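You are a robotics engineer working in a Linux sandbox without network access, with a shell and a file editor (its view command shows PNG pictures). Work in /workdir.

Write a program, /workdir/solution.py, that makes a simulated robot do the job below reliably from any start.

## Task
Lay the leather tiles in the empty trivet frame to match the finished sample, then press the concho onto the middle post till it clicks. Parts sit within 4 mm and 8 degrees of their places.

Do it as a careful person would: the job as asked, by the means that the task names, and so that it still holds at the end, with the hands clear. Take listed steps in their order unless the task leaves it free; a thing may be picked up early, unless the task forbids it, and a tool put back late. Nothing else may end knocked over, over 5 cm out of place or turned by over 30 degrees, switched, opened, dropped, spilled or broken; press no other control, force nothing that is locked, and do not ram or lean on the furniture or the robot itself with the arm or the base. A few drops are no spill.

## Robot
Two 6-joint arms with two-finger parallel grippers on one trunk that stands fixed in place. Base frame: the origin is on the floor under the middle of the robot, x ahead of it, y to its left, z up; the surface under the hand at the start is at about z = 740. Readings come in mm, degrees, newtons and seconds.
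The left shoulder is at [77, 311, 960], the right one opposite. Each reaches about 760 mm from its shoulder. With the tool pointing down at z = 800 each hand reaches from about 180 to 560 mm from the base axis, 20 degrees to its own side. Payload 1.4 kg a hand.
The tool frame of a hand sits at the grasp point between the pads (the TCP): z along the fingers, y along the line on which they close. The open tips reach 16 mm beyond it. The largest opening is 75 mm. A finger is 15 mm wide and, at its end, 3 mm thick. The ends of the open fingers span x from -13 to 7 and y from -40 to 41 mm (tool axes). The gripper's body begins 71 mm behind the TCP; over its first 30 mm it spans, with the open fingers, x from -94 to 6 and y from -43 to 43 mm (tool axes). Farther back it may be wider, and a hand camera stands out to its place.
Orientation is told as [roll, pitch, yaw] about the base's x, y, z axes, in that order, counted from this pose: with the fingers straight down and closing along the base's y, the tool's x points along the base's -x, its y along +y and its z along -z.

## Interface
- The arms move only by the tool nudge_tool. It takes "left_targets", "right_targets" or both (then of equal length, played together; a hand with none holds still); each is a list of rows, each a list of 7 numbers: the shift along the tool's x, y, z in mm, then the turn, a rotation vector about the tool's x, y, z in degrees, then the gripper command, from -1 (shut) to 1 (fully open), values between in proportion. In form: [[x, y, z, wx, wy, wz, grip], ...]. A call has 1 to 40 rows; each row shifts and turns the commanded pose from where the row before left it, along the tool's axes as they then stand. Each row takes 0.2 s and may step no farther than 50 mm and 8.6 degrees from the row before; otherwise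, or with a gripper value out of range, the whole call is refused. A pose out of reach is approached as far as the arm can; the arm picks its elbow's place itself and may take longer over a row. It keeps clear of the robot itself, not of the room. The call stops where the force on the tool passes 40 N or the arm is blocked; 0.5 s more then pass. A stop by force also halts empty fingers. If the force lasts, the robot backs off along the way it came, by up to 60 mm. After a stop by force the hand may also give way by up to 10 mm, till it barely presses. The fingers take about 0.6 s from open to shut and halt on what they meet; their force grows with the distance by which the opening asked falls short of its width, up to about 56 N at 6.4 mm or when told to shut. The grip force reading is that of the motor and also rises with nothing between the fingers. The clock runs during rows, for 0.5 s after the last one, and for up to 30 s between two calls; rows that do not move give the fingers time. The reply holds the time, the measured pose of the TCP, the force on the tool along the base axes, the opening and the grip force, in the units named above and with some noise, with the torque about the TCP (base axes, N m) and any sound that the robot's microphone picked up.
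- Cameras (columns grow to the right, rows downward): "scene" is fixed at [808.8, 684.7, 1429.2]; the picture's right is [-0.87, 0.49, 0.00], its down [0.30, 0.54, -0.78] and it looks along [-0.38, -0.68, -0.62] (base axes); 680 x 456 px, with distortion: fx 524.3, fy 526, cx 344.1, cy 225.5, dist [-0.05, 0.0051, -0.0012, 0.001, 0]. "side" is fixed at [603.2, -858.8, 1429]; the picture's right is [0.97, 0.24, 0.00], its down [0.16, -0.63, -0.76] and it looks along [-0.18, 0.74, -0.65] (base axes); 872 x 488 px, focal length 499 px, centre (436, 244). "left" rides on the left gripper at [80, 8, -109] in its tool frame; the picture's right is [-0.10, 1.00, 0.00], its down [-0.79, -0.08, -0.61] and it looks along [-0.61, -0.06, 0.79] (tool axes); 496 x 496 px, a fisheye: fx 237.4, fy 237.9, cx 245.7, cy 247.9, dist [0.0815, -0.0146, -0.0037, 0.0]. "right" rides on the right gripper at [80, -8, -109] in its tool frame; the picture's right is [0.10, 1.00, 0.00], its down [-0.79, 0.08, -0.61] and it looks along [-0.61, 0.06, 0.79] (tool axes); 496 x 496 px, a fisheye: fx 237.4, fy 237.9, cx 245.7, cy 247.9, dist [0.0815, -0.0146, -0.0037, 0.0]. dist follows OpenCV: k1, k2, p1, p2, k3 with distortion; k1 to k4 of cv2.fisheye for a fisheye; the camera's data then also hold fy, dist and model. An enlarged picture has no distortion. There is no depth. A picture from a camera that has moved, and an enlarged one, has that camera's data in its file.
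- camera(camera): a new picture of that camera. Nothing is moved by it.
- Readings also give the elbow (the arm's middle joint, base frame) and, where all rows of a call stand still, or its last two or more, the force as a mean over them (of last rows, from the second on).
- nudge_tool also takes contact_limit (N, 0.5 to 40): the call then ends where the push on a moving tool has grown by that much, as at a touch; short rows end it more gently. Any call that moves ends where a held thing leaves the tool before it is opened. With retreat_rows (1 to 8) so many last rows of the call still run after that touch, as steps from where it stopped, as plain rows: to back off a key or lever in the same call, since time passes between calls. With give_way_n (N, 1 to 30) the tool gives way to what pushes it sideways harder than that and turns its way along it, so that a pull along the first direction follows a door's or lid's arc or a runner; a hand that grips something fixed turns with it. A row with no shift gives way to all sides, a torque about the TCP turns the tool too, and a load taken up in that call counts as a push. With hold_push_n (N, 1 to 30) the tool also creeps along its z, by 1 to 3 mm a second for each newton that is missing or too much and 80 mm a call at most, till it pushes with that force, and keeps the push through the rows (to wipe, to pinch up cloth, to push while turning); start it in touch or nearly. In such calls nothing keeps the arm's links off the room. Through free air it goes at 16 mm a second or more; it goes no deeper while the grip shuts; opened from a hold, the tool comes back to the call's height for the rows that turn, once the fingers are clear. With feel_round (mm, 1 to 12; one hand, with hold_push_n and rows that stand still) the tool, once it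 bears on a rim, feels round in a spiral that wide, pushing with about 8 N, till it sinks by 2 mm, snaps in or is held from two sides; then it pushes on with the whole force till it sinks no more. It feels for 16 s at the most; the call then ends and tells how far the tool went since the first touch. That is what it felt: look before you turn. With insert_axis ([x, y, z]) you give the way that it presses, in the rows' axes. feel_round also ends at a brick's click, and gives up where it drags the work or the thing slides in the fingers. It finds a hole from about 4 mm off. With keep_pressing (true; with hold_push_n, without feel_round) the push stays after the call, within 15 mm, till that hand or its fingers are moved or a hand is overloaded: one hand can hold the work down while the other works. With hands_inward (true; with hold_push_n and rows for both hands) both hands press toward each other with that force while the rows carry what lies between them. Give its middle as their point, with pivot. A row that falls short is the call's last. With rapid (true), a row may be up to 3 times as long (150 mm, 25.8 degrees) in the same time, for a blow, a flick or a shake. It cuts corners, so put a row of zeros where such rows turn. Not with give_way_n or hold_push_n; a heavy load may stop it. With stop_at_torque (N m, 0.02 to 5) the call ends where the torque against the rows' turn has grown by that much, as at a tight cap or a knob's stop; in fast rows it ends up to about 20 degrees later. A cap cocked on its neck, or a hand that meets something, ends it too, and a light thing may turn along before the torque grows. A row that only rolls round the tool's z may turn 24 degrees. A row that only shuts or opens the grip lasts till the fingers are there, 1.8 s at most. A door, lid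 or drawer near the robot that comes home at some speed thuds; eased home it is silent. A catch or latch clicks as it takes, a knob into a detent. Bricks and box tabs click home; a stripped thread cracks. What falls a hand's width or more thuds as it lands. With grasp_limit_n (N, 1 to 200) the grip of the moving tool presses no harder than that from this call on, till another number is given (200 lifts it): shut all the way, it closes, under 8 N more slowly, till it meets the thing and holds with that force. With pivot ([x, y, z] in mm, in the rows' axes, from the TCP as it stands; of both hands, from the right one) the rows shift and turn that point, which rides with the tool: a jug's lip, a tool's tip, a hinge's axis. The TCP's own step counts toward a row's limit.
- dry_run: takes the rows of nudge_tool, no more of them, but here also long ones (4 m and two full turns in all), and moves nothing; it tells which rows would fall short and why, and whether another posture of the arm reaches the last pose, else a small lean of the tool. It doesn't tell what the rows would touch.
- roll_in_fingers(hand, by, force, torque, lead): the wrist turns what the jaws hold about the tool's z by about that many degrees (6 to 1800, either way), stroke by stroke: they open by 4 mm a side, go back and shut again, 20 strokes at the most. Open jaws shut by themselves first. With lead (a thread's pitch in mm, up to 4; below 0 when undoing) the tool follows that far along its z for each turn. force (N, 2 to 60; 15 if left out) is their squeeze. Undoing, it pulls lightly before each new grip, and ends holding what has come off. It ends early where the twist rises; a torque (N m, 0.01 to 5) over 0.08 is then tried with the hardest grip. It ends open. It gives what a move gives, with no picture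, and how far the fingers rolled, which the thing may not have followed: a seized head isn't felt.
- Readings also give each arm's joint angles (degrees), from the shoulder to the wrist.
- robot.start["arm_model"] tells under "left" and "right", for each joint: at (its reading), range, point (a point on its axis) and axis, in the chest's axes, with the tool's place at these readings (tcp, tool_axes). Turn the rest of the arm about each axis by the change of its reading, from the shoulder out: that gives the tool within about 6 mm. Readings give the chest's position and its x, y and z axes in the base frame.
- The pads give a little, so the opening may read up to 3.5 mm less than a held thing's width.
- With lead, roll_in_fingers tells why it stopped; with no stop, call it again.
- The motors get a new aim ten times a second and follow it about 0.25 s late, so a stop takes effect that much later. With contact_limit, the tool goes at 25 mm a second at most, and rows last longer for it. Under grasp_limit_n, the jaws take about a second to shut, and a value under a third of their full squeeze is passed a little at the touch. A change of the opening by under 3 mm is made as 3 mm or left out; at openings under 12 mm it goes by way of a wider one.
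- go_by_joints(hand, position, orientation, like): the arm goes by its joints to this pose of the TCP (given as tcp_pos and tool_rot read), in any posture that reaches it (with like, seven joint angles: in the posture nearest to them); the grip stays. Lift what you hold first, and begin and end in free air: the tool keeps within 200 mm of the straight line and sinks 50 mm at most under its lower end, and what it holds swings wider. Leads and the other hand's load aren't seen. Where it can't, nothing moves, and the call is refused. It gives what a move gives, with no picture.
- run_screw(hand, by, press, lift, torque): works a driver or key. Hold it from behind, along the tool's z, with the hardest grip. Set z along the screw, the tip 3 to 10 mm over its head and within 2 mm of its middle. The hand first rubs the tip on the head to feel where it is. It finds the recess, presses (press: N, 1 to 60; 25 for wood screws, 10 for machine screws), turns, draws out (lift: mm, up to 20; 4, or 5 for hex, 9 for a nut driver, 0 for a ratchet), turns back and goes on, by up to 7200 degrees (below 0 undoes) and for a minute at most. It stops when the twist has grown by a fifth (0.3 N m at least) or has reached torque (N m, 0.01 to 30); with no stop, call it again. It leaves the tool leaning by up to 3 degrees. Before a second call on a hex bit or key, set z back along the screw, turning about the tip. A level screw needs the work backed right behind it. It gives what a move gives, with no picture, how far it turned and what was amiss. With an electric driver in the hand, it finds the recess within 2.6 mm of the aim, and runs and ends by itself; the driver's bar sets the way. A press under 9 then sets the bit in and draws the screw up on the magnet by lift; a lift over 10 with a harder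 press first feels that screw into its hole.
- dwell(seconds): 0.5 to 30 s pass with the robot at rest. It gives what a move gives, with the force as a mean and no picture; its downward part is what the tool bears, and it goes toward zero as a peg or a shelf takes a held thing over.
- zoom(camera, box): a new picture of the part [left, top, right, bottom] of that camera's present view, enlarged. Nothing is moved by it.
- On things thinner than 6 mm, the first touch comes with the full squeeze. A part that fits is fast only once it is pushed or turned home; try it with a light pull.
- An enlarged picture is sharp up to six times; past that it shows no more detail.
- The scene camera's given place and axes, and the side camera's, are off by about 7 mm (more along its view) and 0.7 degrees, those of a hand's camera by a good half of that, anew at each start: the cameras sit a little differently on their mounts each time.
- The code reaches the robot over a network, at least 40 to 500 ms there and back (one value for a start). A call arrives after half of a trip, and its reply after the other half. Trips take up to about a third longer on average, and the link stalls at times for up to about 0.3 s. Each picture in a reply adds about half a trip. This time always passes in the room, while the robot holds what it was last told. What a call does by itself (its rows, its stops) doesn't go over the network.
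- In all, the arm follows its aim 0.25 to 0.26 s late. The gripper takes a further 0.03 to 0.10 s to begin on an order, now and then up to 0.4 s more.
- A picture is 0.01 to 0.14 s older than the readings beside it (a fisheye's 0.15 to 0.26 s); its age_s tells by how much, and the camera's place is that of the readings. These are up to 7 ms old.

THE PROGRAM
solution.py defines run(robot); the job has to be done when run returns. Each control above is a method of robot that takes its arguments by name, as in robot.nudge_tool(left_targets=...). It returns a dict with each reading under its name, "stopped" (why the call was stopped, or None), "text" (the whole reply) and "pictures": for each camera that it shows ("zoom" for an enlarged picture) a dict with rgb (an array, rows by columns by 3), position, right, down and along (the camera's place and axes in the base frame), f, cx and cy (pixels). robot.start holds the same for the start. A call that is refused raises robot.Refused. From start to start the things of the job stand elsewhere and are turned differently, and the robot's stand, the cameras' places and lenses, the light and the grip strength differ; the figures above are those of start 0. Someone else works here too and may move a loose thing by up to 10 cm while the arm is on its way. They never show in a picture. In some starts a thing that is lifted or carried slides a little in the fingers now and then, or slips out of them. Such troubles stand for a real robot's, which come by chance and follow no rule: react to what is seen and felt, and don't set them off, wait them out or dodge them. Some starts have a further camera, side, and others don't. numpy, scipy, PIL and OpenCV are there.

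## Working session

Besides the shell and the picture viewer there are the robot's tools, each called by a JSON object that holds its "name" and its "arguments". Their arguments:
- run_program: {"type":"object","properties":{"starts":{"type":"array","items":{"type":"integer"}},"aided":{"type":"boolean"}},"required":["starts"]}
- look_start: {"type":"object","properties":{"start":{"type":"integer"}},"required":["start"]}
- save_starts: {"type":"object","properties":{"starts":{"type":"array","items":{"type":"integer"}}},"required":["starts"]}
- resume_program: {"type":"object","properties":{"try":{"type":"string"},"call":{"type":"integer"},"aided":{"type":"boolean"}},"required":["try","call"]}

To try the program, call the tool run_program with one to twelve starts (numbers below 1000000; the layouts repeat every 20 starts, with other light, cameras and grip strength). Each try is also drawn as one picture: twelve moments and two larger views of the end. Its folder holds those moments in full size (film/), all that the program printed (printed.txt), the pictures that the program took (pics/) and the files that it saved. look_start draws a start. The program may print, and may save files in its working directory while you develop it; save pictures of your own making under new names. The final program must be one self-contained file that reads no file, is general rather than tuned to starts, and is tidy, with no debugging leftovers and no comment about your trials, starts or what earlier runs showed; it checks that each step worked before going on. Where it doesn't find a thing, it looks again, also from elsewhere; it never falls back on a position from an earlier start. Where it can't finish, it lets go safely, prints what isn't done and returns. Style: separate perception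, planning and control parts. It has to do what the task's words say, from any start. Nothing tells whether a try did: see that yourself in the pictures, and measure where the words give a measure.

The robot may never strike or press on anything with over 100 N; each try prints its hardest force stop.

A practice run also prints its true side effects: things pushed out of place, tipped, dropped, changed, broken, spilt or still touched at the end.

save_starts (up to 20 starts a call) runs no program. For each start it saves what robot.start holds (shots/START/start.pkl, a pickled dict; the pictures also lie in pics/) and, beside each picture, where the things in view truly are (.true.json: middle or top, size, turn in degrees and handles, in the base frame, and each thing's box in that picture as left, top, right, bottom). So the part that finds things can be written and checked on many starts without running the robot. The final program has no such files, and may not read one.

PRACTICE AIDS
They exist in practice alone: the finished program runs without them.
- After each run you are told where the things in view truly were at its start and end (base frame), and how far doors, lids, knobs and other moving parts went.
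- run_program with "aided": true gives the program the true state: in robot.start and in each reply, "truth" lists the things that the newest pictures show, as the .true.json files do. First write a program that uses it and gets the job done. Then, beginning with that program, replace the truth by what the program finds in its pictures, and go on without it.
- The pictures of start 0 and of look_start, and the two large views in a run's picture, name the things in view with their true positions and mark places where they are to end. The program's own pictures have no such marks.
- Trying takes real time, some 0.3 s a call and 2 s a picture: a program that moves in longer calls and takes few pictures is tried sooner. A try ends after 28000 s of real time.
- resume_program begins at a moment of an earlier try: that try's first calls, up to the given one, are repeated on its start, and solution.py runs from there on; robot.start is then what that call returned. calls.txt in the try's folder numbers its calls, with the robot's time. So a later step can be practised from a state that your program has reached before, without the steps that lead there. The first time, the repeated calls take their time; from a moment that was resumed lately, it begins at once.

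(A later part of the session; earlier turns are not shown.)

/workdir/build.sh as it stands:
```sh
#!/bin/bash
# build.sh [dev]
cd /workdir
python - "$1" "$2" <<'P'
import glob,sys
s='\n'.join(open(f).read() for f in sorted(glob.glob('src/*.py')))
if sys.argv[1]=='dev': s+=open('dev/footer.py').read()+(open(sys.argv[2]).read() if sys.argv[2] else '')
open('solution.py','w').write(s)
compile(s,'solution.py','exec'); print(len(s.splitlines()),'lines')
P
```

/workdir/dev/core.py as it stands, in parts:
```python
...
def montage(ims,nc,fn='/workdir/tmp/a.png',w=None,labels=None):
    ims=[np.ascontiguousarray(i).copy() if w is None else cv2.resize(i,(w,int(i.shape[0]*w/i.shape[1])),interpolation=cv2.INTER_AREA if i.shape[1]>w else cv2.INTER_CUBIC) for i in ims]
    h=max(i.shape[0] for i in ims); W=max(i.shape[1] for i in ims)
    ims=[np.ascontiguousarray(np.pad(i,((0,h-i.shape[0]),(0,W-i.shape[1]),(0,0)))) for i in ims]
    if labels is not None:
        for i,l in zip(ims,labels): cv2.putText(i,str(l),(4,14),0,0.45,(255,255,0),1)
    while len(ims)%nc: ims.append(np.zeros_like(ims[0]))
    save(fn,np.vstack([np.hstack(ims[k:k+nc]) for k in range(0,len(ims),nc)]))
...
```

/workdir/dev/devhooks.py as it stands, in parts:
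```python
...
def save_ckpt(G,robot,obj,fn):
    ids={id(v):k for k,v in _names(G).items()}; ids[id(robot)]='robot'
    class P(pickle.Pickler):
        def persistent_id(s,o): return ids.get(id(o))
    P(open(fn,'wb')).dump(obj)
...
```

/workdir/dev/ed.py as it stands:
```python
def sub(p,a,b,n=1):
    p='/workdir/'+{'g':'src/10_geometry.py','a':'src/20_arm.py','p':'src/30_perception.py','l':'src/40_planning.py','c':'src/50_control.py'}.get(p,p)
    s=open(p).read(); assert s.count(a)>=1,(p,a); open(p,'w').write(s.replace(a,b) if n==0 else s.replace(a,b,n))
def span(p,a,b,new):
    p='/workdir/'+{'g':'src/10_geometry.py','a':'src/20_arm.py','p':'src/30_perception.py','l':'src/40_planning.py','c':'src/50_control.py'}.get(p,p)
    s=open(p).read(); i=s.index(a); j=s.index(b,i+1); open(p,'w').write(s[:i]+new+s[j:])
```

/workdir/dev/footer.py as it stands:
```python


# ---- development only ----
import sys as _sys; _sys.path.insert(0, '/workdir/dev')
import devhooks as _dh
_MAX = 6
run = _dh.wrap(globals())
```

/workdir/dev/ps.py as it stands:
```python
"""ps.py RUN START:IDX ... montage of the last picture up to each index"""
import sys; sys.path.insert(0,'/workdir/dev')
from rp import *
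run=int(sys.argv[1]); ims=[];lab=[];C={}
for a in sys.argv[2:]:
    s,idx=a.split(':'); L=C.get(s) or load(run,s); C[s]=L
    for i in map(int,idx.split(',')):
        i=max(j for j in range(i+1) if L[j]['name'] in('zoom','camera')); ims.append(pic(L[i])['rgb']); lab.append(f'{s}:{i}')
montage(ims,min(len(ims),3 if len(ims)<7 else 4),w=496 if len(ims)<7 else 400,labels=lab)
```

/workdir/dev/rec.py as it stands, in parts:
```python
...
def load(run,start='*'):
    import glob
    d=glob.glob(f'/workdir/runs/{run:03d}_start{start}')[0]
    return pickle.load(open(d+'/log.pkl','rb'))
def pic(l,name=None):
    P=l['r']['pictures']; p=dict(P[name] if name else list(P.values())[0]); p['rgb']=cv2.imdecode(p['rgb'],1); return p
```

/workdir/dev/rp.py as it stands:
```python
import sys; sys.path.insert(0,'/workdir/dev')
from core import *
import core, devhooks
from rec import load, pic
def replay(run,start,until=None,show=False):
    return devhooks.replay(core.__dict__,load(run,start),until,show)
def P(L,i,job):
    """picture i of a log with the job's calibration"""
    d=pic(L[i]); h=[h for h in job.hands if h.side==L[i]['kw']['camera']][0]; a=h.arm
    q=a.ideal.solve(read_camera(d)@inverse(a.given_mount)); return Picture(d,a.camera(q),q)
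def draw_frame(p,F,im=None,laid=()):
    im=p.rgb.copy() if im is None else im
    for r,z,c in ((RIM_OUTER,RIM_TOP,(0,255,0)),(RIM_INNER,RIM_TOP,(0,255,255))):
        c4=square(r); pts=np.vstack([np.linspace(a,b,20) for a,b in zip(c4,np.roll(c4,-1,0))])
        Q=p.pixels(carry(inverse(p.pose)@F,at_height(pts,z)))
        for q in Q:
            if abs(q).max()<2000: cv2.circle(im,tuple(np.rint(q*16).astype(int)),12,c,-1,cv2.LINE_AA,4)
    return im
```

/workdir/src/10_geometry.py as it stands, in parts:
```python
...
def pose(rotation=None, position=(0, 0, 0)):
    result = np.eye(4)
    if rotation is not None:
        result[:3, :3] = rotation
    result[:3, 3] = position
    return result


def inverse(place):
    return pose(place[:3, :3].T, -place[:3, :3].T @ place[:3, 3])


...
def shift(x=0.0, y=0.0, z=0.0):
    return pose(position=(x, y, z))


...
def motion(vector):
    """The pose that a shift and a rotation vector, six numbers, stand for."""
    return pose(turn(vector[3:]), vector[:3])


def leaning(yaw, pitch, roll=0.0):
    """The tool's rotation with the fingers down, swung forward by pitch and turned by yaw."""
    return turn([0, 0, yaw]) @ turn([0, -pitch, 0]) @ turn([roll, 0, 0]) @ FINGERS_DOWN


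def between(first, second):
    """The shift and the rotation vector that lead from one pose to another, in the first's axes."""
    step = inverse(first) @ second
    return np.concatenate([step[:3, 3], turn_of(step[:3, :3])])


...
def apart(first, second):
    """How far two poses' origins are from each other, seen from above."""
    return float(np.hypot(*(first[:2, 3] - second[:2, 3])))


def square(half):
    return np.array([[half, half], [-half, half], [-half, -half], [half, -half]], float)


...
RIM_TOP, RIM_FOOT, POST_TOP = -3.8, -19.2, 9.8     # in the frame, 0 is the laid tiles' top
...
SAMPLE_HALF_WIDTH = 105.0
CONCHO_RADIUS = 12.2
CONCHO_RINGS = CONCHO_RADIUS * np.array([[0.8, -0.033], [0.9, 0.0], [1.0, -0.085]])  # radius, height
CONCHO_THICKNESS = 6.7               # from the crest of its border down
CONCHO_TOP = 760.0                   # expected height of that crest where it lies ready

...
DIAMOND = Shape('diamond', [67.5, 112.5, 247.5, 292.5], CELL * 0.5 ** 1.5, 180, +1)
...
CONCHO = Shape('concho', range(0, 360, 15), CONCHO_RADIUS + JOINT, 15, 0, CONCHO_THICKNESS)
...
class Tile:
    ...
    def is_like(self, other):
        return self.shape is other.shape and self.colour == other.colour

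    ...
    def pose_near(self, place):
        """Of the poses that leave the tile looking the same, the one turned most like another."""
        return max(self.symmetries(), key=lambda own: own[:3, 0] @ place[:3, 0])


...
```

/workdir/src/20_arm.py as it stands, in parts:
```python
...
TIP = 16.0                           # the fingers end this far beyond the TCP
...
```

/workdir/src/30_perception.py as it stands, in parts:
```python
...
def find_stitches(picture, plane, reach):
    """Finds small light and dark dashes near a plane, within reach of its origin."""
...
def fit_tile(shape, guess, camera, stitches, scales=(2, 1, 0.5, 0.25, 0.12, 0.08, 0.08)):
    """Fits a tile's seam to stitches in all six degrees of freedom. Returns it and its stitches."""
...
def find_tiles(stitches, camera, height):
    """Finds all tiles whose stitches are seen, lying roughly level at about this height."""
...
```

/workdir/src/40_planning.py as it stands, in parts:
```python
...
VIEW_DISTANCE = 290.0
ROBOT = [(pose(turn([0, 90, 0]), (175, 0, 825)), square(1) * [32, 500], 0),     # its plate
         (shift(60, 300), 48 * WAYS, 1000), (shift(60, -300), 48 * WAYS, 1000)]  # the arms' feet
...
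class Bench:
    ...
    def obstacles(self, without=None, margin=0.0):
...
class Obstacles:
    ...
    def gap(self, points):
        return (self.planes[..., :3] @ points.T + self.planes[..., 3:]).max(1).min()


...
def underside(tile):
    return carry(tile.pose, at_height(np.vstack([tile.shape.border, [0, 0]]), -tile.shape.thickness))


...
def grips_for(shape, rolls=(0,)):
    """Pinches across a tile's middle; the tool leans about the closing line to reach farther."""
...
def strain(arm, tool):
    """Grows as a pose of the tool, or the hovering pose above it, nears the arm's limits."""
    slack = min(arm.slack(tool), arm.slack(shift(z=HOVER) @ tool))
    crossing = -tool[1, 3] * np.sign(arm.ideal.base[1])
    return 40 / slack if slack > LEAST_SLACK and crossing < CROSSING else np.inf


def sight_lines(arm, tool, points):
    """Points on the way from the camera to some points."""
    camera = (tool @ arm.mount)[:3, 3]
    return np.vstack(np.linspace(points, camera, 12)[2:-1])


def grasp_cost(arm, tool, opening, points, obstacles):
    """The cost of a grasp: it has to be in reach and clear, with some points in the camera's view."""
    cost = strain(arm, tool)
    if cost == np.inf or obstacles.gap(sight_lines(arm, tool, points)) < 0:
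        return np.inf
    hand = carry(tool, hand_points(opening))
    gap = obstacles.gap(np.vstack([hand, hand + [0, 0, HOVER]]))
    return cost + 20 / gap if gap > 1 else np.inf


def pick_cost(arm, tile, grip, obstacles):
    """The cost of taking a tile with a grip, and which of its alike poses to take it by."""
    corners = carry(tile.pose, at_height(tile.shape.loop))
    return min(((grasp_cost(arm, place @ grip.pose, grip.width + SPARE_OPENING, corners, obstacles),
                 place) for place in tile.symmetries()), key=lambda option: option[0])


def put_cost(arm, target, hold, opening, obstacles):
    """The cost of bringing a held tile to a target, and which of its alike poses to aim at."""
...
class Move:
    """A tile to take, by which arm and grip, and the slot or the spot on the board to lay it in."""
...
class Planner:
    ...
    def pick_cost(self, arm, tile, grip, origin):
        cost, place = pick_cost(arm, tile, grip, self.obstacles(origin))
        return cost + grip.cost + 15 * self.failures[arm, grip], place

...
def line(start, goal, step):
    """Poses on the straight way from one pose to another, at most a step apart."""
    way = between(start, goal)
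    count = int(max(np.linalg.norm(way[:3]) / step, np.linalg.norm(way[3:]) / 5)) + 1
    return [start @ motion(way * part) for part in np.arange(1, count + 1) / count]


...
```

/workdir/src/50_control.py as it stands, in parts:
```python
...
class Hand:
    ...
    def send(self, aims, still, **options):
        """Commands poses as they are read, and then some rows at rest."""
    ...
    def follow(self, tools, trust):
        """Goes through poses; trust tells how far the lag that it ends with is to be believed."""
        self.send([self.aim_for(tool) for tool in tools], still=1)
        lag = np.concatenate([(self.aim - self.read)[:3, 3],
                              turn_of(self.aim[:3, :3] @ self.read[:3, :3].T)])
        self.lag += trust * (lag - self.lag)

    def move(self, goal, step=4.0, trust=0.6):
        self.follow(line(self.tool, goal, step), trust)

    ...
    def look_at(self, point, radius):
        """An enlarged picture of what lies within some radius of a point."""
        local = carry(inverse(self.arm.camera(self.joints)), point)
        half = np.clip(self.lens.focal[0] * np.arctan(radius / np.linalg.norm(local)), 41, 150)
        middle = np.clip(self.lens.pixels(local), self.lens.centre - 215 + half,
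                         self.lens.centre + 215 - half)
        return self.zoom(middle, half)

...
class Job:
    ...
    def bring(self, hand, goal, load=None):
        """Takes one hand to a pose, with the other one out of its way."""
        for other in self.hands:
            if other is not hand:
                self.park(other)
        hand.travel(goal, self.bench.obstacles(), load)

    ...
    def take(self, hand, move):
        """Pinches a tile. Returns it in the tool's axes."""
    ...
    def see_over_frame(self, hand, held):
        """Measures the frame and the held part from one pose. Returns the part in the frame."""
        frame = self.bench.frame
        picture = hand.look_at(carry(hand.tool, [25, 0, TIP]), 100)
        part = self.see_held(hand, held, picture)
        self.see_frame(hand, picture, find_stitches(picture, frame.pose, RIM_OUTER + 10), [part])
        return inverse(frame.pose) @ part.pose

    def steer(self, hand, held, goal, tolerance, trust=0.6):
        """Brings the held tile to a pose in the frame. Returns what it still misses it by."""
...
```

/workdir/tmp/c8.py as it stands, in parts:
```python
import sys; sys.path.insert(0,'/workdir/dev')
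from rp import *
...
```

View /workdir/tmp/a.png

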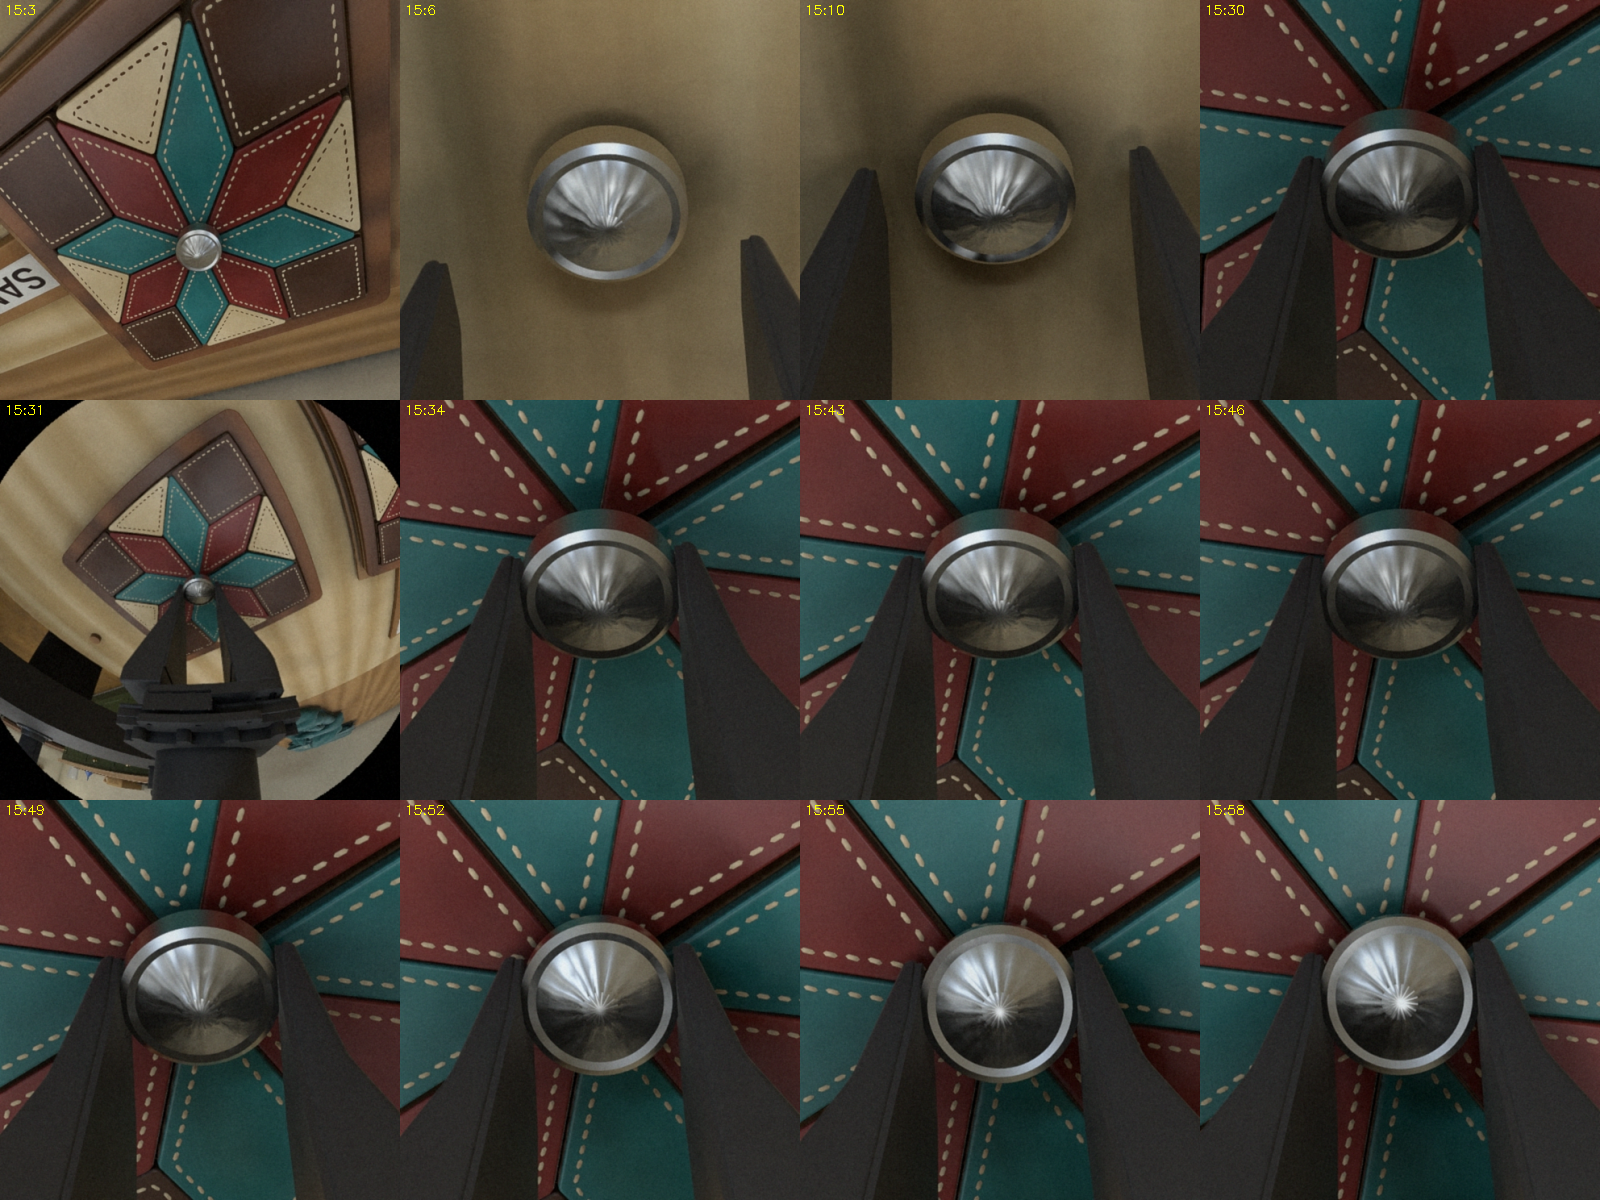

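```bash
cd /workdir && python - <<'E'
import sys; sys.path.insert(0,'/workdir/dev')
from ed import *
sub('g',"CONCHO_RADIUS = 12.2","CONCHO_RADIUS = 12.0")
sub('g',"CONCHO_THICKNESS = 6.7","CONCHO_THICKNESS = 6.6")
sub('g',"CONCHO_TOP = 760.0","CONCHO_TOP = 762.0")
sub('l',"(175, 0, 825)), square(1) * [32, 500], 0)","(167, 0, 830)), square(1) * [34, 500], 0)")
sub('l',"obstacles.gap(sight_lines(arm, tool, points)) < 0","obstacles.gap(sight_lines(arm, tool, points)) < -9")
E
cat > tmp/x1.py <<'E'
_RESUME=('013_start15',606)
def _resume(job,name,args):
    b=job.bench; R=job.hands[0].robot; np.set_printoptions(suppress=True,precision=1,linewidth=200)
    opts=[]
    for a in job.arms:
        for g in grips_for(CONCHO):
            cost,pl=pick_cost(a,b.concho,g,b.obstacles(b.concho))
            cost+=g.cost+put_cost(a,Tile(CONCHO,b.frame.pose@shift(z=7)),inverse(g.pose),g.width,b.obstacles())[0]
            opts.append(Move(cost,a,b.concho,pl,g))
    m=min(opts,key=lambda m:m.cost); h=job.hands[job.arms.index(m.arm)]
    m.slot=b.slots[0]
    held=job.take(h,m); print('width',h.width)
    h.send([],5,grasp_limit_n=200); print('width',h.width,h.reply[h.side+'_finger_force'])
    place=put_cost(h.arm,Tile(CONCHO,b.frame.pose@shift(z=7)),held.pose,m.grip.width,b.obstacles())[1]
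    goal=inverse(b.frame.pose)@place@shift(z=-7)
    job.bring(h,b.frame.pose@shift(z=30)@goal@inverse(held.pose),underside(held))
    print(between(goal,job.see_over_frame(h,held)))
    print(job.steer(h,held,shift(z=POST_TOP+CONCHO_THICKNESS+2)@goal,0.5))
    _dh.save_ckpt(globals(),R,(job,'x',(h,held,goal)),'ckpt_%d.pkl'%(606+len(R.log)-1))
    a0=h.aim
    for dz in (3,6,8,10,12,14,17,20,23,26):
        h.send(line(h.aim,shift(z=-dz)@a0,1.5),1)
        r=h.reply
        print(dz,between(goal,job.see_over_frame(h,held)),r[h.side+'_contact_force'],held.pose[:3,3],[k for k in r if k not in R.start], 'click' in r['text'])
        if 'click' in r['text']: print(r['text'][:300],r['text'][-300:])
E
./build.sh dev tmp/x1.py
```

```text
1636 lines
```

{"name": "resume_program", "arguments": {"try": "013_start15", "call": 606, "aided": true}}

```text
start 15: the program ran to its end; ended at 915 s after 61 calls; force stops 0; side effects: st concho is still touched; picture: runs/015_start15/film.png
truly, at the start (base frame, mm): leather diamond tile middle [314.0, 197.0, 754.0], turned 44.0 degrees; leather diamond tile middle [296.0, -40.0, 754.0], turned 89.0 degrees; leather diamond tile middle [356.0, -354.0, 754.0], turned -61.0 degrees; leather diamond tile middle [431.0, 448.0, 754.0], turned -142.0 degrees; leather diamond tile middle [265.0, 345.0, 754.0], turned -94.0 degrees; leather diamond tile middle [508.0, -264.0, 754.0], turned 36.0 degrees; leather diamond tile middle [611.0, 205.0, 754.0], turned 166.0 degrees; leather diamond tile middle [357.0, -133.0, 754.0], turned -80.0 degrees; leather triangle tile middle [503.0, 338.0, 754.0], turned -22.0 degrees; leather triangle tile middle [395.0, 222.0, 754.0], turned 161.0 degrees; leather triangle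 tile middle [429.0, -120.0, 754.0], turned -98.0 degrees; leather triangle tile middle [526.0, -354.0, 754.0], turned 166.0 degrees; leather square tile middle [532.0, 434.0, 754.0], turned -152.0 degrees; leather square tile middle [416.0, 342.0, 754.0], turned -80.0 degrees; leather square tile middle [265.0, -140.0, 754.0], turned -45.0 degrees; leather square tile middle [350.0, -255.0, 754.0], turned -44.0 degrees
truly, at the end (base frame, mm): leather diamond tile middle [409.0, 82.0, 762.0], turned -68.0 degrees; leather diamond tile middle [441.0, 84.0, 762.0], turned 67.0 degrees; leather diamond tile middle [440.0, 6.0, 762.0], turned 113.0 degrees; leather diamond tile middle [463.0, 28.0, 762.0], turned 159.0 degrees; leather diamond tile middle [386.0, 28.0, 762.0], turned 22.0 degrees; leather diamond tile middle [409.0, 7.0, 762.0], turned 67.0 degrees; leather diamond tile middle [462.0, 61.0, 762.0], turned -157.0 degrees; leather diamond tile middle [388.0, 60.0, 762.0], turned 157.0 degrees; leather triangle tile middle [363.0, 44.0, 762.0], turned 180.0 degrees; leather triangle tile middle [486.0, 45.0, 762.0], turned 0.0 degrees; leather triangle tile middle [425.0, -17.0, 762.0], turned -90.0 degrees; leather triangle tile middle [425.0, 106.0, 762.0], turned 90.0 degrees; leather square tile middle [479.0, 99.0, 762.0], turned 45.0 degrees; leather square tile middle [372.0, 99.0, 762.0], turned -135.0 degrees; leather square tile middle [478.0, -10.0, 762.0], turned -134.0 degrees; leather square tile middle [371.0, -9.0, 762.0], turned 45.0 degrees
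width 23.3
width 22.8 59.5
[-4.  -0.2 30.8  0.6  0.  -0.2]
[-0.  -0.3  0.1  0.1  0.   0.1]
3 [-0.3 -0.3 17.   0.1 -0.2  0.1] [-0.9, 0.5, 0.5] [-0.3 -0.1 11.8] ["left joints allow a turn about the tool's z of"] False
6 [-0.5 -0.  13.4  0.1 -0.1  0.1] [0.7, 0.3, 0.1] [-0.2 -0.1 11.6] ["left joints allow a turn about the tool's z of"] False
8 [-0.5  0.2 12.3  0.1 -0.1  0.1] [-0.4, 0.3, -0.3] [-0.2 -0.1 11.7] ["left joints allow a turn about the tool's z of"] False
10 [-0.4 -0.1  9.1  0.3 -0.3  0.1] [0.3, 0.8, 0.1] [-0.2 -0.1 11.7] ["left joints allow a turn about the tool's z of"] False
12 [-0.4 -0.2  8.3 -0.1 -0.1  0.1] [1.1, 0.0, 2.0] [-0.2 -0.1 11.7] ["left joints allow a turn about the tool's z of"] False
14 [-0.4 -0.2  8.3  0.1 -0.1  0. ] [-1.2, 0.4, 4.5] [-0.1 -0.1 11.6] ["left joints allow a turn about the tool's z of"] False
17 [-0.3 -0.3  8.2 -0.2  0.2  0.1] [-0.4, 0.7, 7.7] [-0.2 -0.1 11.7] ["left joints allow a turn about the tool's z of"] False
20 [-0.3 -0.3  8.1 -0.1  0.7  0.2] [0.8, 1.6, 10.7] [-0.2 -0.1 11.6] ["left joints allow a turn about the tool's z of"] False
23 [ 0.  -0.1  7.2 -0.2  0.2  0.3] [0.5, 1.3, 14.1] [-0.2 -0.1 11.6] ["left joints allow a turn about the tool's z of", 'heard'] False
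26 [-0.  -0.1  7.2 -0.1 -0.3  0.2] [0.5, 2.6, 18.1] [-0.1 -0.1 11.6] ["left joints allow a turn about the tool's z of"] False
calls 62 real 45 s
```

```bash
cd /workdir && python - <<'E'
import sys; sys.path.insert(0,'/workdir/dev')
from rec import *
L=load(15,15)
for i,l in enumerate(L):
    if 'heard' in l['r']: print(i,repr(l['r']['heard']), [t for t in l['r']['text'].split('\n') if 'heard' in t])
for s in (0,3,8,15):
    for i,l in enumerate(load(13,s)):
        if 'heard' in l['r']: print(s,i,repr(l['r']['heard']))
print(set(k for l in L for k in l['r']))
E
ls runs/015_start15; python dev/ps.py 15 15:31,43,52,55,58,61
```

```text
56 'snap' ['heard: snap']
{'pictures', 'left_mean force', 'heard', 'left_elbow', 'right_gripper_width', 'right_tcp_pos', 'right_tool_rot', 'right_joint angles', 'left_tool_rot', 'right_contact_force', "right joints allow a turn about the tool's z of", 'right_elbow', 'left_tcp_pos', 'left_contact_force', 'right_finger_force', '4.82 times; it has an f, cx and cy of its own', '4.83 times; it has an f, cx and cy of its own', 'arm_model', '1.58 times; it has an f, cx and cy of its own', '1.13 times; it has an f, cx and cy of its own', 'left_gripper_width', 'truth', '5.43 times; it has an f, cx and cy of its own', 'chest axes', 'clock', 'stopped', 'chest position', 'right_mean force', '5.01 times; it has an f, cx and cy of its own', '4.73 times; it has an f, cx and cy of its own', 'left_finger_force', 'left_joint angles', 'left_ft_torque', 'right_ft_torque', "left joints allow a turn about the tool's z of", 'text'}
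calls.txt
ckpt_606.pkl
ckpt_637.pkl
film
film.png
log.pkl
pics
printed.txt
solution.py
trace.txt
```

View /workdir/tmp/a.png

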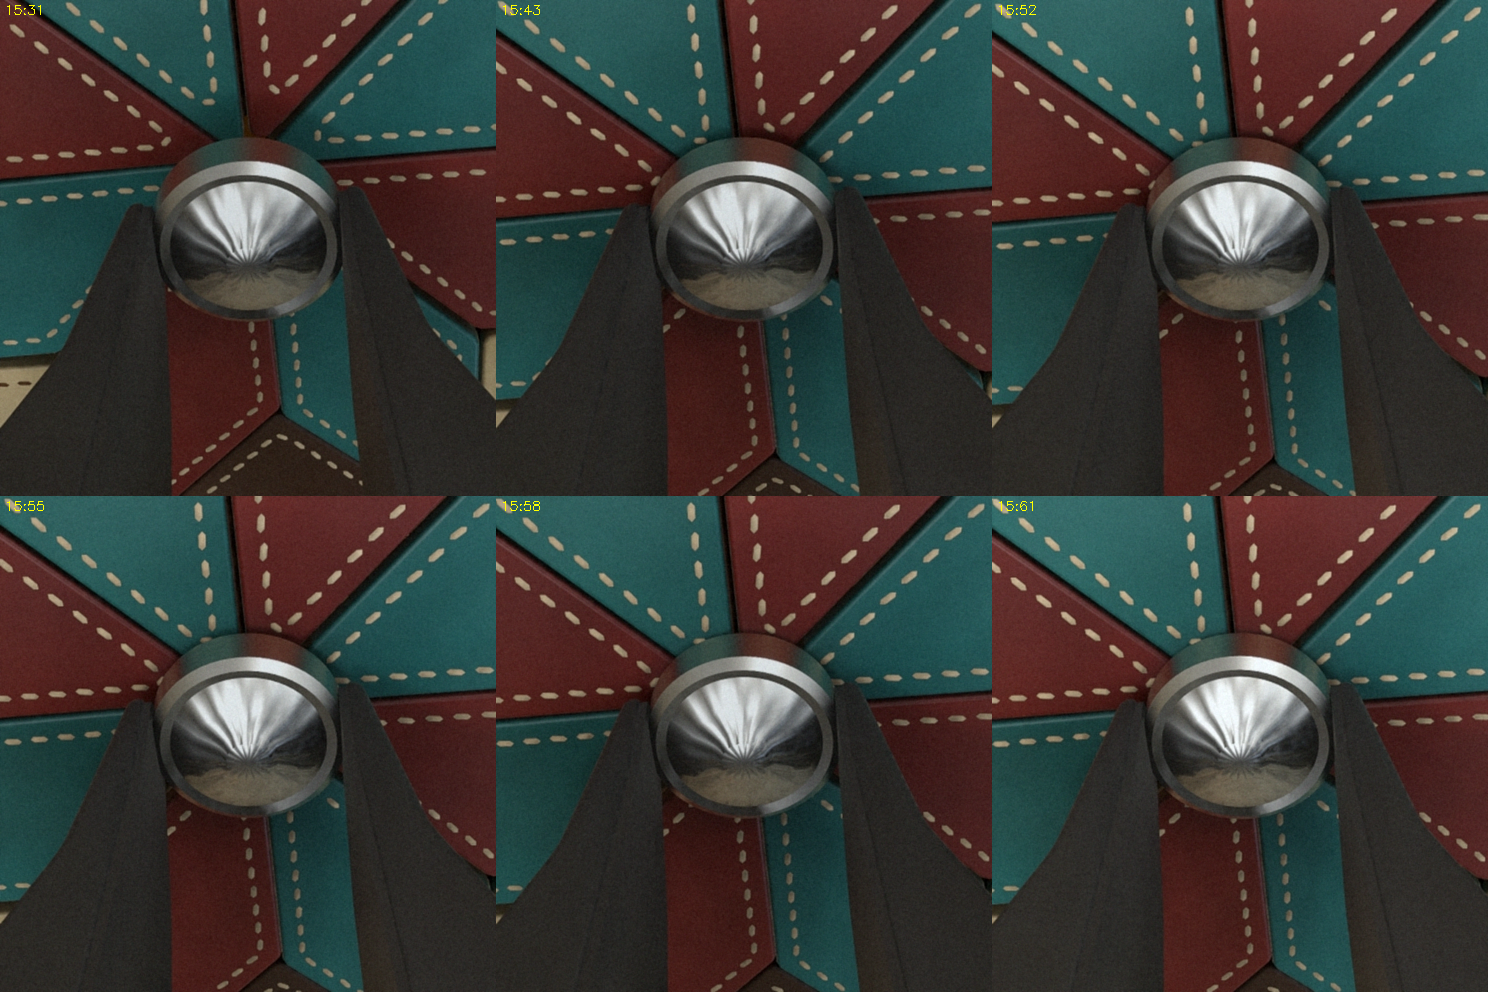

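```bash
cd /workdir && cat > tmp/x2.py <<'E'
_RESUME=('013_start15',301)
def _resume(job,name,args):
    b=job.bench; R=job.hands[0].robot; np.set_printoptions(suppress=True,precision=1,linewidth=200)
    def see(h,t,T):
        p=h.look_at(T[:3,3],75); f=fit_tile(t.shape,T,p.pose,find_stitches(p,T,60))[0]
        if f.quality<0.4:
            fs=[x for x in find_tiles(find_stitches(p,T,80),p.pose,T[2,3]) if x.is_like(t)]; f=min(fs,key=lambda x:apart(x.pose,T))
        return f.pose_near(T),f.quality
    def drag(t,T,d,depth,opening):
        opts=[(strain(a,T@pose(leaning(y,0))@shift(z=-TIP)),i,y) for i,a in enumerate(job.arms) for y in (90,270)]
        c,i,y=min(opts); h=job.hands[i]; G=pose(leaning(y,0))@shift(z=-TIP); h.opening=opening
        job.bring(h,shift(z=25)@T@G); T,q=see(h,t,T); h.move(shift(z=4)@T@G); T,q=see(h,t,T)
        h.move(shift(z=-depth)@T@G,step=2,trust=0); T1,q=see(h,t,T); print('pressed',between(T,T1),h.reply[h.side+'_contact_force'],between(T1@G,h.tool),q)
        h.follow(line(shift(z=-depth)@T@G,shift(z=-depth)@T@motion(d)@G,1.5),0); T2,q=see(h,t,T@motion(d)); print(' dragged',between(T,T2),h.reply[h.side+'_contact_force'],between(T2@G,h.tool),q)
        h.follow(line(shift(z=-depth)@T@motion(d)@G,shift(z=20)@T@motion(d)@G,3),0); T3,q=see(h,t,T2); print(' lifted',between(T,T3),q); return T3
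    t=min((t for t in b.loose if t.shape is DIAMOND),key=lambda t:t.pose[0,3]); T=t.pose
    T=drag(t,T,[10,0,0,0,0,0],3,20); T=drag(t,T,[0,8,0,0,0,15],3,20); T=drag(t,T,[0,-8,0,0,0,-15],6,20)
    t=b.laid[b.slots[5]]; T=b.frame.pose@t.pose
    print('frame')
    for d in ([0,5,0,0,0,0],[0,-5,0,0,0,0]):
        T=drag(t,T,d,3,20)
E
./build.sh dev tmp/x2.py
```

```text
1632 lines
```

{"name": "resume_program", "arguments": {"try": "013_start15", "call": 301, "aided": true}}

```text
start 15: the program ran to its end; ended at 528 s after 52 calls; force stops 0; side effects: none; picture: runs/016_start15/film.png
truly, at the start (base frame, mm): leather diamond tile middle [314.0, 197.0, 754.0], turned 44.0 degrees; leather diamond tile middle [296.0, -40.0, 754.0], turned 89.0 degrees; leather diamond tile middle [356.0, -354.0, 754.0], turned -61.0 degrees; leather diamond tile middle [431.0, 448.0, 754.0], turned -142.0 degrees; leather diamond tile middle [265.0, 345.0, 754.0], turned -94.0 degrees; leather diamond tile middle [508.0, -264.0, 754.0], turned 36.0 degrees; leather diamond tile middle [611.0, 205.0, 754.0], turned 166.0 degrees; leather diamond tile middle [357.0, -133.0, 754.0], turned -80.0 degrees; leather triangle tile middle [503.0, 338.0, 754.0], turned -22.0 degrees; leather triangle tile middle [395.0, 222.0, 754.0], turned 161.0 degrees; leather triangle tile middle [429.0, -120.0, 754.0], turned -98.0 degrees; leather triangle tile middle [526.0, -354.0, 754.0], turned 166.0 degrees; leather square tile middle [532.0, 434.0, 754.0], turned -152.0 degrees; leather square tile middle [416.0, 342.0, 754.0], turned -80.0 degrees; leather square tile middle [265.0, -140.0, 754.0], turned -45.0 degrees; leather square tile middle [350.0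, -255.0, 754.0], turned -44.0 degrees
truly, at the end (base frame, mm): leather diamond tile middle [412.0, 86.0, 762.0], turned -68.0 degrees; leather diamond tile middle [443.0, 84.0, 762.0], turned 66.0 degrees; leather diamond tile middle [440.0, 8.0, 762.0], turned 111.0 degrees; leather diamond tile middle [429.0, 457.0, 750.0], turned -159.0 degrees; leather diamond tile middle [384.0, 31.0, 762.0], turned 23.0 degrees; leather diamond tile middle [409.0, 7.0, 762.0], turned 68.0 degrees; leather diamond tile middle [464.0, 61.0, 762.0], turned -157.0 degrees; leather diamond tile middle [389.0, 65.0, 768.0], turned 150.0 degrees; leather triangle tile middle [503.0, 338.0, 754.0], turned -22.0 degrees; leather triangle tile middle [395.0, 222.0, 754.0], turned 161.0 degrees; leather triangle tile middle [429.0, -120.0, 754.0], turned -98.0 degrees; leather triangle tile middle [526.0, -354.0, 754.0], turned 166.0 degrees; leather square tile middle [532.0, 434.0, 754.0], turned -152.0 degrees; leather square tile middle [416.0, 342.0, 754.0], turned -80.0 degrees; leather square tile middle [265.0, -140.0, 754.0], turned -45.0 degrees; leather square tile middle [350.0, -255.0, 754.0], turned -44.0 degrees
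pressed [ 0.7  0.6 -0.6  0.1 -0.3  0.1] [-1.9, -0.6, 5.1] [-0.9 -2.4 -0.3  0.7 -0.1 -0.1] 0.8271663878446509
 dragged [ 2.1  0.9 -0.7  0.2 -0.5 -0.4] [-2.3, -0.8, 7.0] [-1.1 -1.7 -0.6  2.7 -0.2 -1.1] 0.8271663878446509
 lifted [  4.6   9.2   1.1   1.5  -1.6 -15.4] 0.9305621863252322
pressed [ 0.1 -0.2 -0.9  0.   0.3 -0.4] [-0.5, -0.2, 2.0] [ 1.2  1.2 -0.3 -0.2  0.4 -0.9] 0.8271663878446509
 dragged [-0.4  1.1 -0.6 -0.1 -0.  -0.1] [0.1, 0.3, 3.4] [ -3.9  -1.4  -0.5  -0.    1.4 -15.2] 0.8271663878446509
 lifted [-0.4 -0.5 -0.2  0.6  0.1 -0.2] 0.904713236705087
pressed [ 0.1 -0.6 -1.7  0.1  0.2  0. ] [-1.9, 2.8, 9.7] [-0.4  0.2 -0.4  0.2  0.3 -0. ] 0.8013174382245055
 dragged [ 0.8 -1.9 -1.7 -0.1  0.4 -1.3] [0.8, 6.6, 10.5] [ 3.   0.6 -0.4  0.7 -0.3 13.6] 0.7496195389842149
 lifted [ 0.4 -1.9  0.4 -1.   0.7 -1.1] 0.7754684886043602
frame
pressed [-0.6  0.4 -0.8  0.2  0.  -0. ] [-1.3, 1.1, 5.1] [ 0.6  2.1 -0.2 -0.  -0.2  0.3] 0.8271663878446509
 dragged [-1.4  1.4 -0.8  0.1 -0.1  0. ] [1.6, -1.1, 8.0] [ 0.8  2.3 -0.2  0.3 -0.8  0.4] 0.8271663878446509
 lifted [-2.3  1.1  0.7  0.  -0.   0. ] 0.8530153374647962
pressed [ 0.1  0.1 -0.4  0.1  0.  -0. ] [-1.1, 1.4, 3.9] [ 0.1 -0.5 -0.3 -0.1  0.3  0.1] 0.8013174382245055
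 dragged [ 1.1 -0.7 -0.5 -0.1  0.1  0.1] [-0.9, 1.7, 2.0] [-0.  -0.6 -0.5 -0.3  1.1  0.1] 0.8013174382245055
 lifted [ 1.7 -0.5  0.6 -0.1  0.3  0.1] 0.9305621863252322
calls 53 real 36 s
```

```bash
cd /workdir && python - <<'E'
import sys; sys.path.insert(0,'/workdir/dev')
from rp import *
A=load(13,15); B=load(16,15)
def last(L,i): return pic(L[max(j for j in range(i+1) if L[j]['name'] in('zoom','camera'))])['rgb']
ims=[last(A,i) for i in (208,240,263,301)]+[last(B,i) for i in (3,10,35,52)]
montage(ims,4,w=400,labels=['13:208','240','263','301','16:3',10,35,52])
for L,i in ((A,301),(B,35),(B,52)):
    print([ (t['centre'],t['yaw']) for t in L[i]['r'].get('truth',[]) if t['centre'][2]>756])
E
```

```text
[([412.0, 86.0, 762.0], -67.0), ([443.0, 84.0, 762.0], 66.0), ([440.0, 8.0, 762.0], 111.0), ([384.0, 31.0, 762.0], 23.0), ([409.0, 7.0, 762.0], 67.0), ([464.0, 61.0, 762.0], -157.0), ([390.0, 66.0, 768.0], 150.0)]
[([412.0, 86.0, 762.0], -67.0), ([444.0, 84.0, 762.0], 66.0), ([440.0, 8.0, 762.0], 111.0), ([384.0, 31.0, 762.0], 23.0), ([409.0, 7.0, 762.0], 67.0), ([464.0, 61.0, 762.0], -157.0), ([389.0, 66.0, 768.0], 150.0)]
[([412.0, 86.0, 762.0], -68.0), ([443.0, 84.0, 762.0], 66.0), ([440.0, 8.0, 762.0], 111.0), ([384.0, 31.0, 762.0], 23.0), ([409.0, 7.0, 762.0], 68.0), ([464.0, 61.0, 762.0], -157.0), ([389.0, 65.0, 768.0], 150.0)]
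```

View /workdir/tmp/a.png

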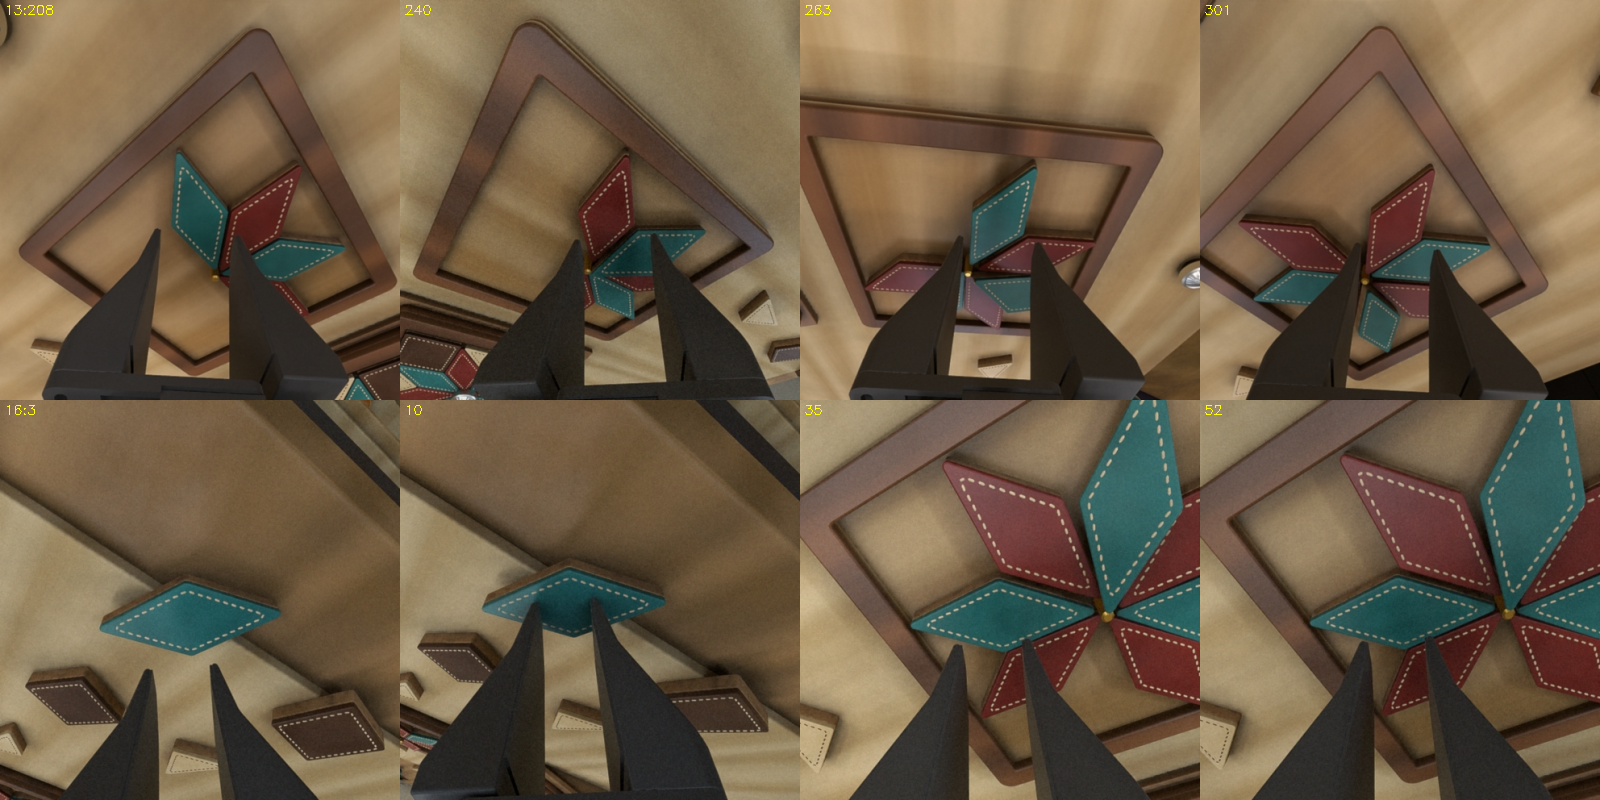

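```bash
cd /workdir && cat > tmp/c9.py <<'E'
import sys; sys.path.insert(0,'/workdir/dev')
import pickle,glob,numpy as np,re
for s in (0,3,8,15):
    T=open(f'runs/013_start{s}/trace.txt').read().splitlines(); out=[]
    for i,l in enumerate(T):
        if 'TAKE' in l: pit=l.split('pitch')[1].split()[0]
        if 'held w' in l:
            z=float(T[i-1].split()[-1]); dz=float(T[i+1].split('change')[1].split()[2]) if 'hold change' in T[i+1] else 0
            out.append(f'{pit}:{-z:.1f}{-dz:+.1f}')
    print(s,*out)
E
python tmp/c9.py
```

```text
0 0:4.9+0.0 20:3.6+0.0 10:4.3-0.4 20:4.1-0.2 10:4.4+0.0 10:3.6-0.4 0:4.3-0.5 38:1.7+0.0 0:4.4-0.4 0:4.4-0.2 20:4.5+0.0 0:4.7+0.0 0:4.1+0.0 0:5.0+0.0 15:2.7-0.1 10:3.7-0.3 0:5.3-0.5 0:3.5+0.1
3 0:4.2+0.0 0:4.0-0.1 0:5.9+0.0 0:4.7-0.7 0:5.3+0.0 0:4.1+0.0 0:5.0+0.0 0:4.7+0.0 0:3.7-1.2 0:4.8+0.0 0:3.9+0.0 0:5.7-0.2 0:4.2+0.0 0:5.8+0.0 0:4.6-0.3
8 0:4.8-0.5 0:4.4-0.5 0:4.6-0.6 0:5.0-0.5 0:5.5-1.0 0:4.4+0.0 0:5.2+0.0 0:4.5-0.3 10:4.2-0.8 15:5.1-0.3 10:3.0-0.1 0:4.0+0.0 0:4.3-0.4 0:4.2-0.5 10:3.9+0.0 20:3.5+0.0 0:5.0-0.1 15:3.3+0.0 0:5.4-0.2
15 20:3.1-1.3 10:4.1-0.4 0:5.1-0.8 0:5.5-0.9 10:4.6+0.0 10:4.4+0.1 0:5.1-0.3 10:3.6-0.8 0:3.8-0.8 0:4.8+0.0 0:4.1+0.0 10:3.4-0.3 0:4.8+0.0 20:3.6-0.8 0:5.2-0.7 0:5.1-1.1
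```

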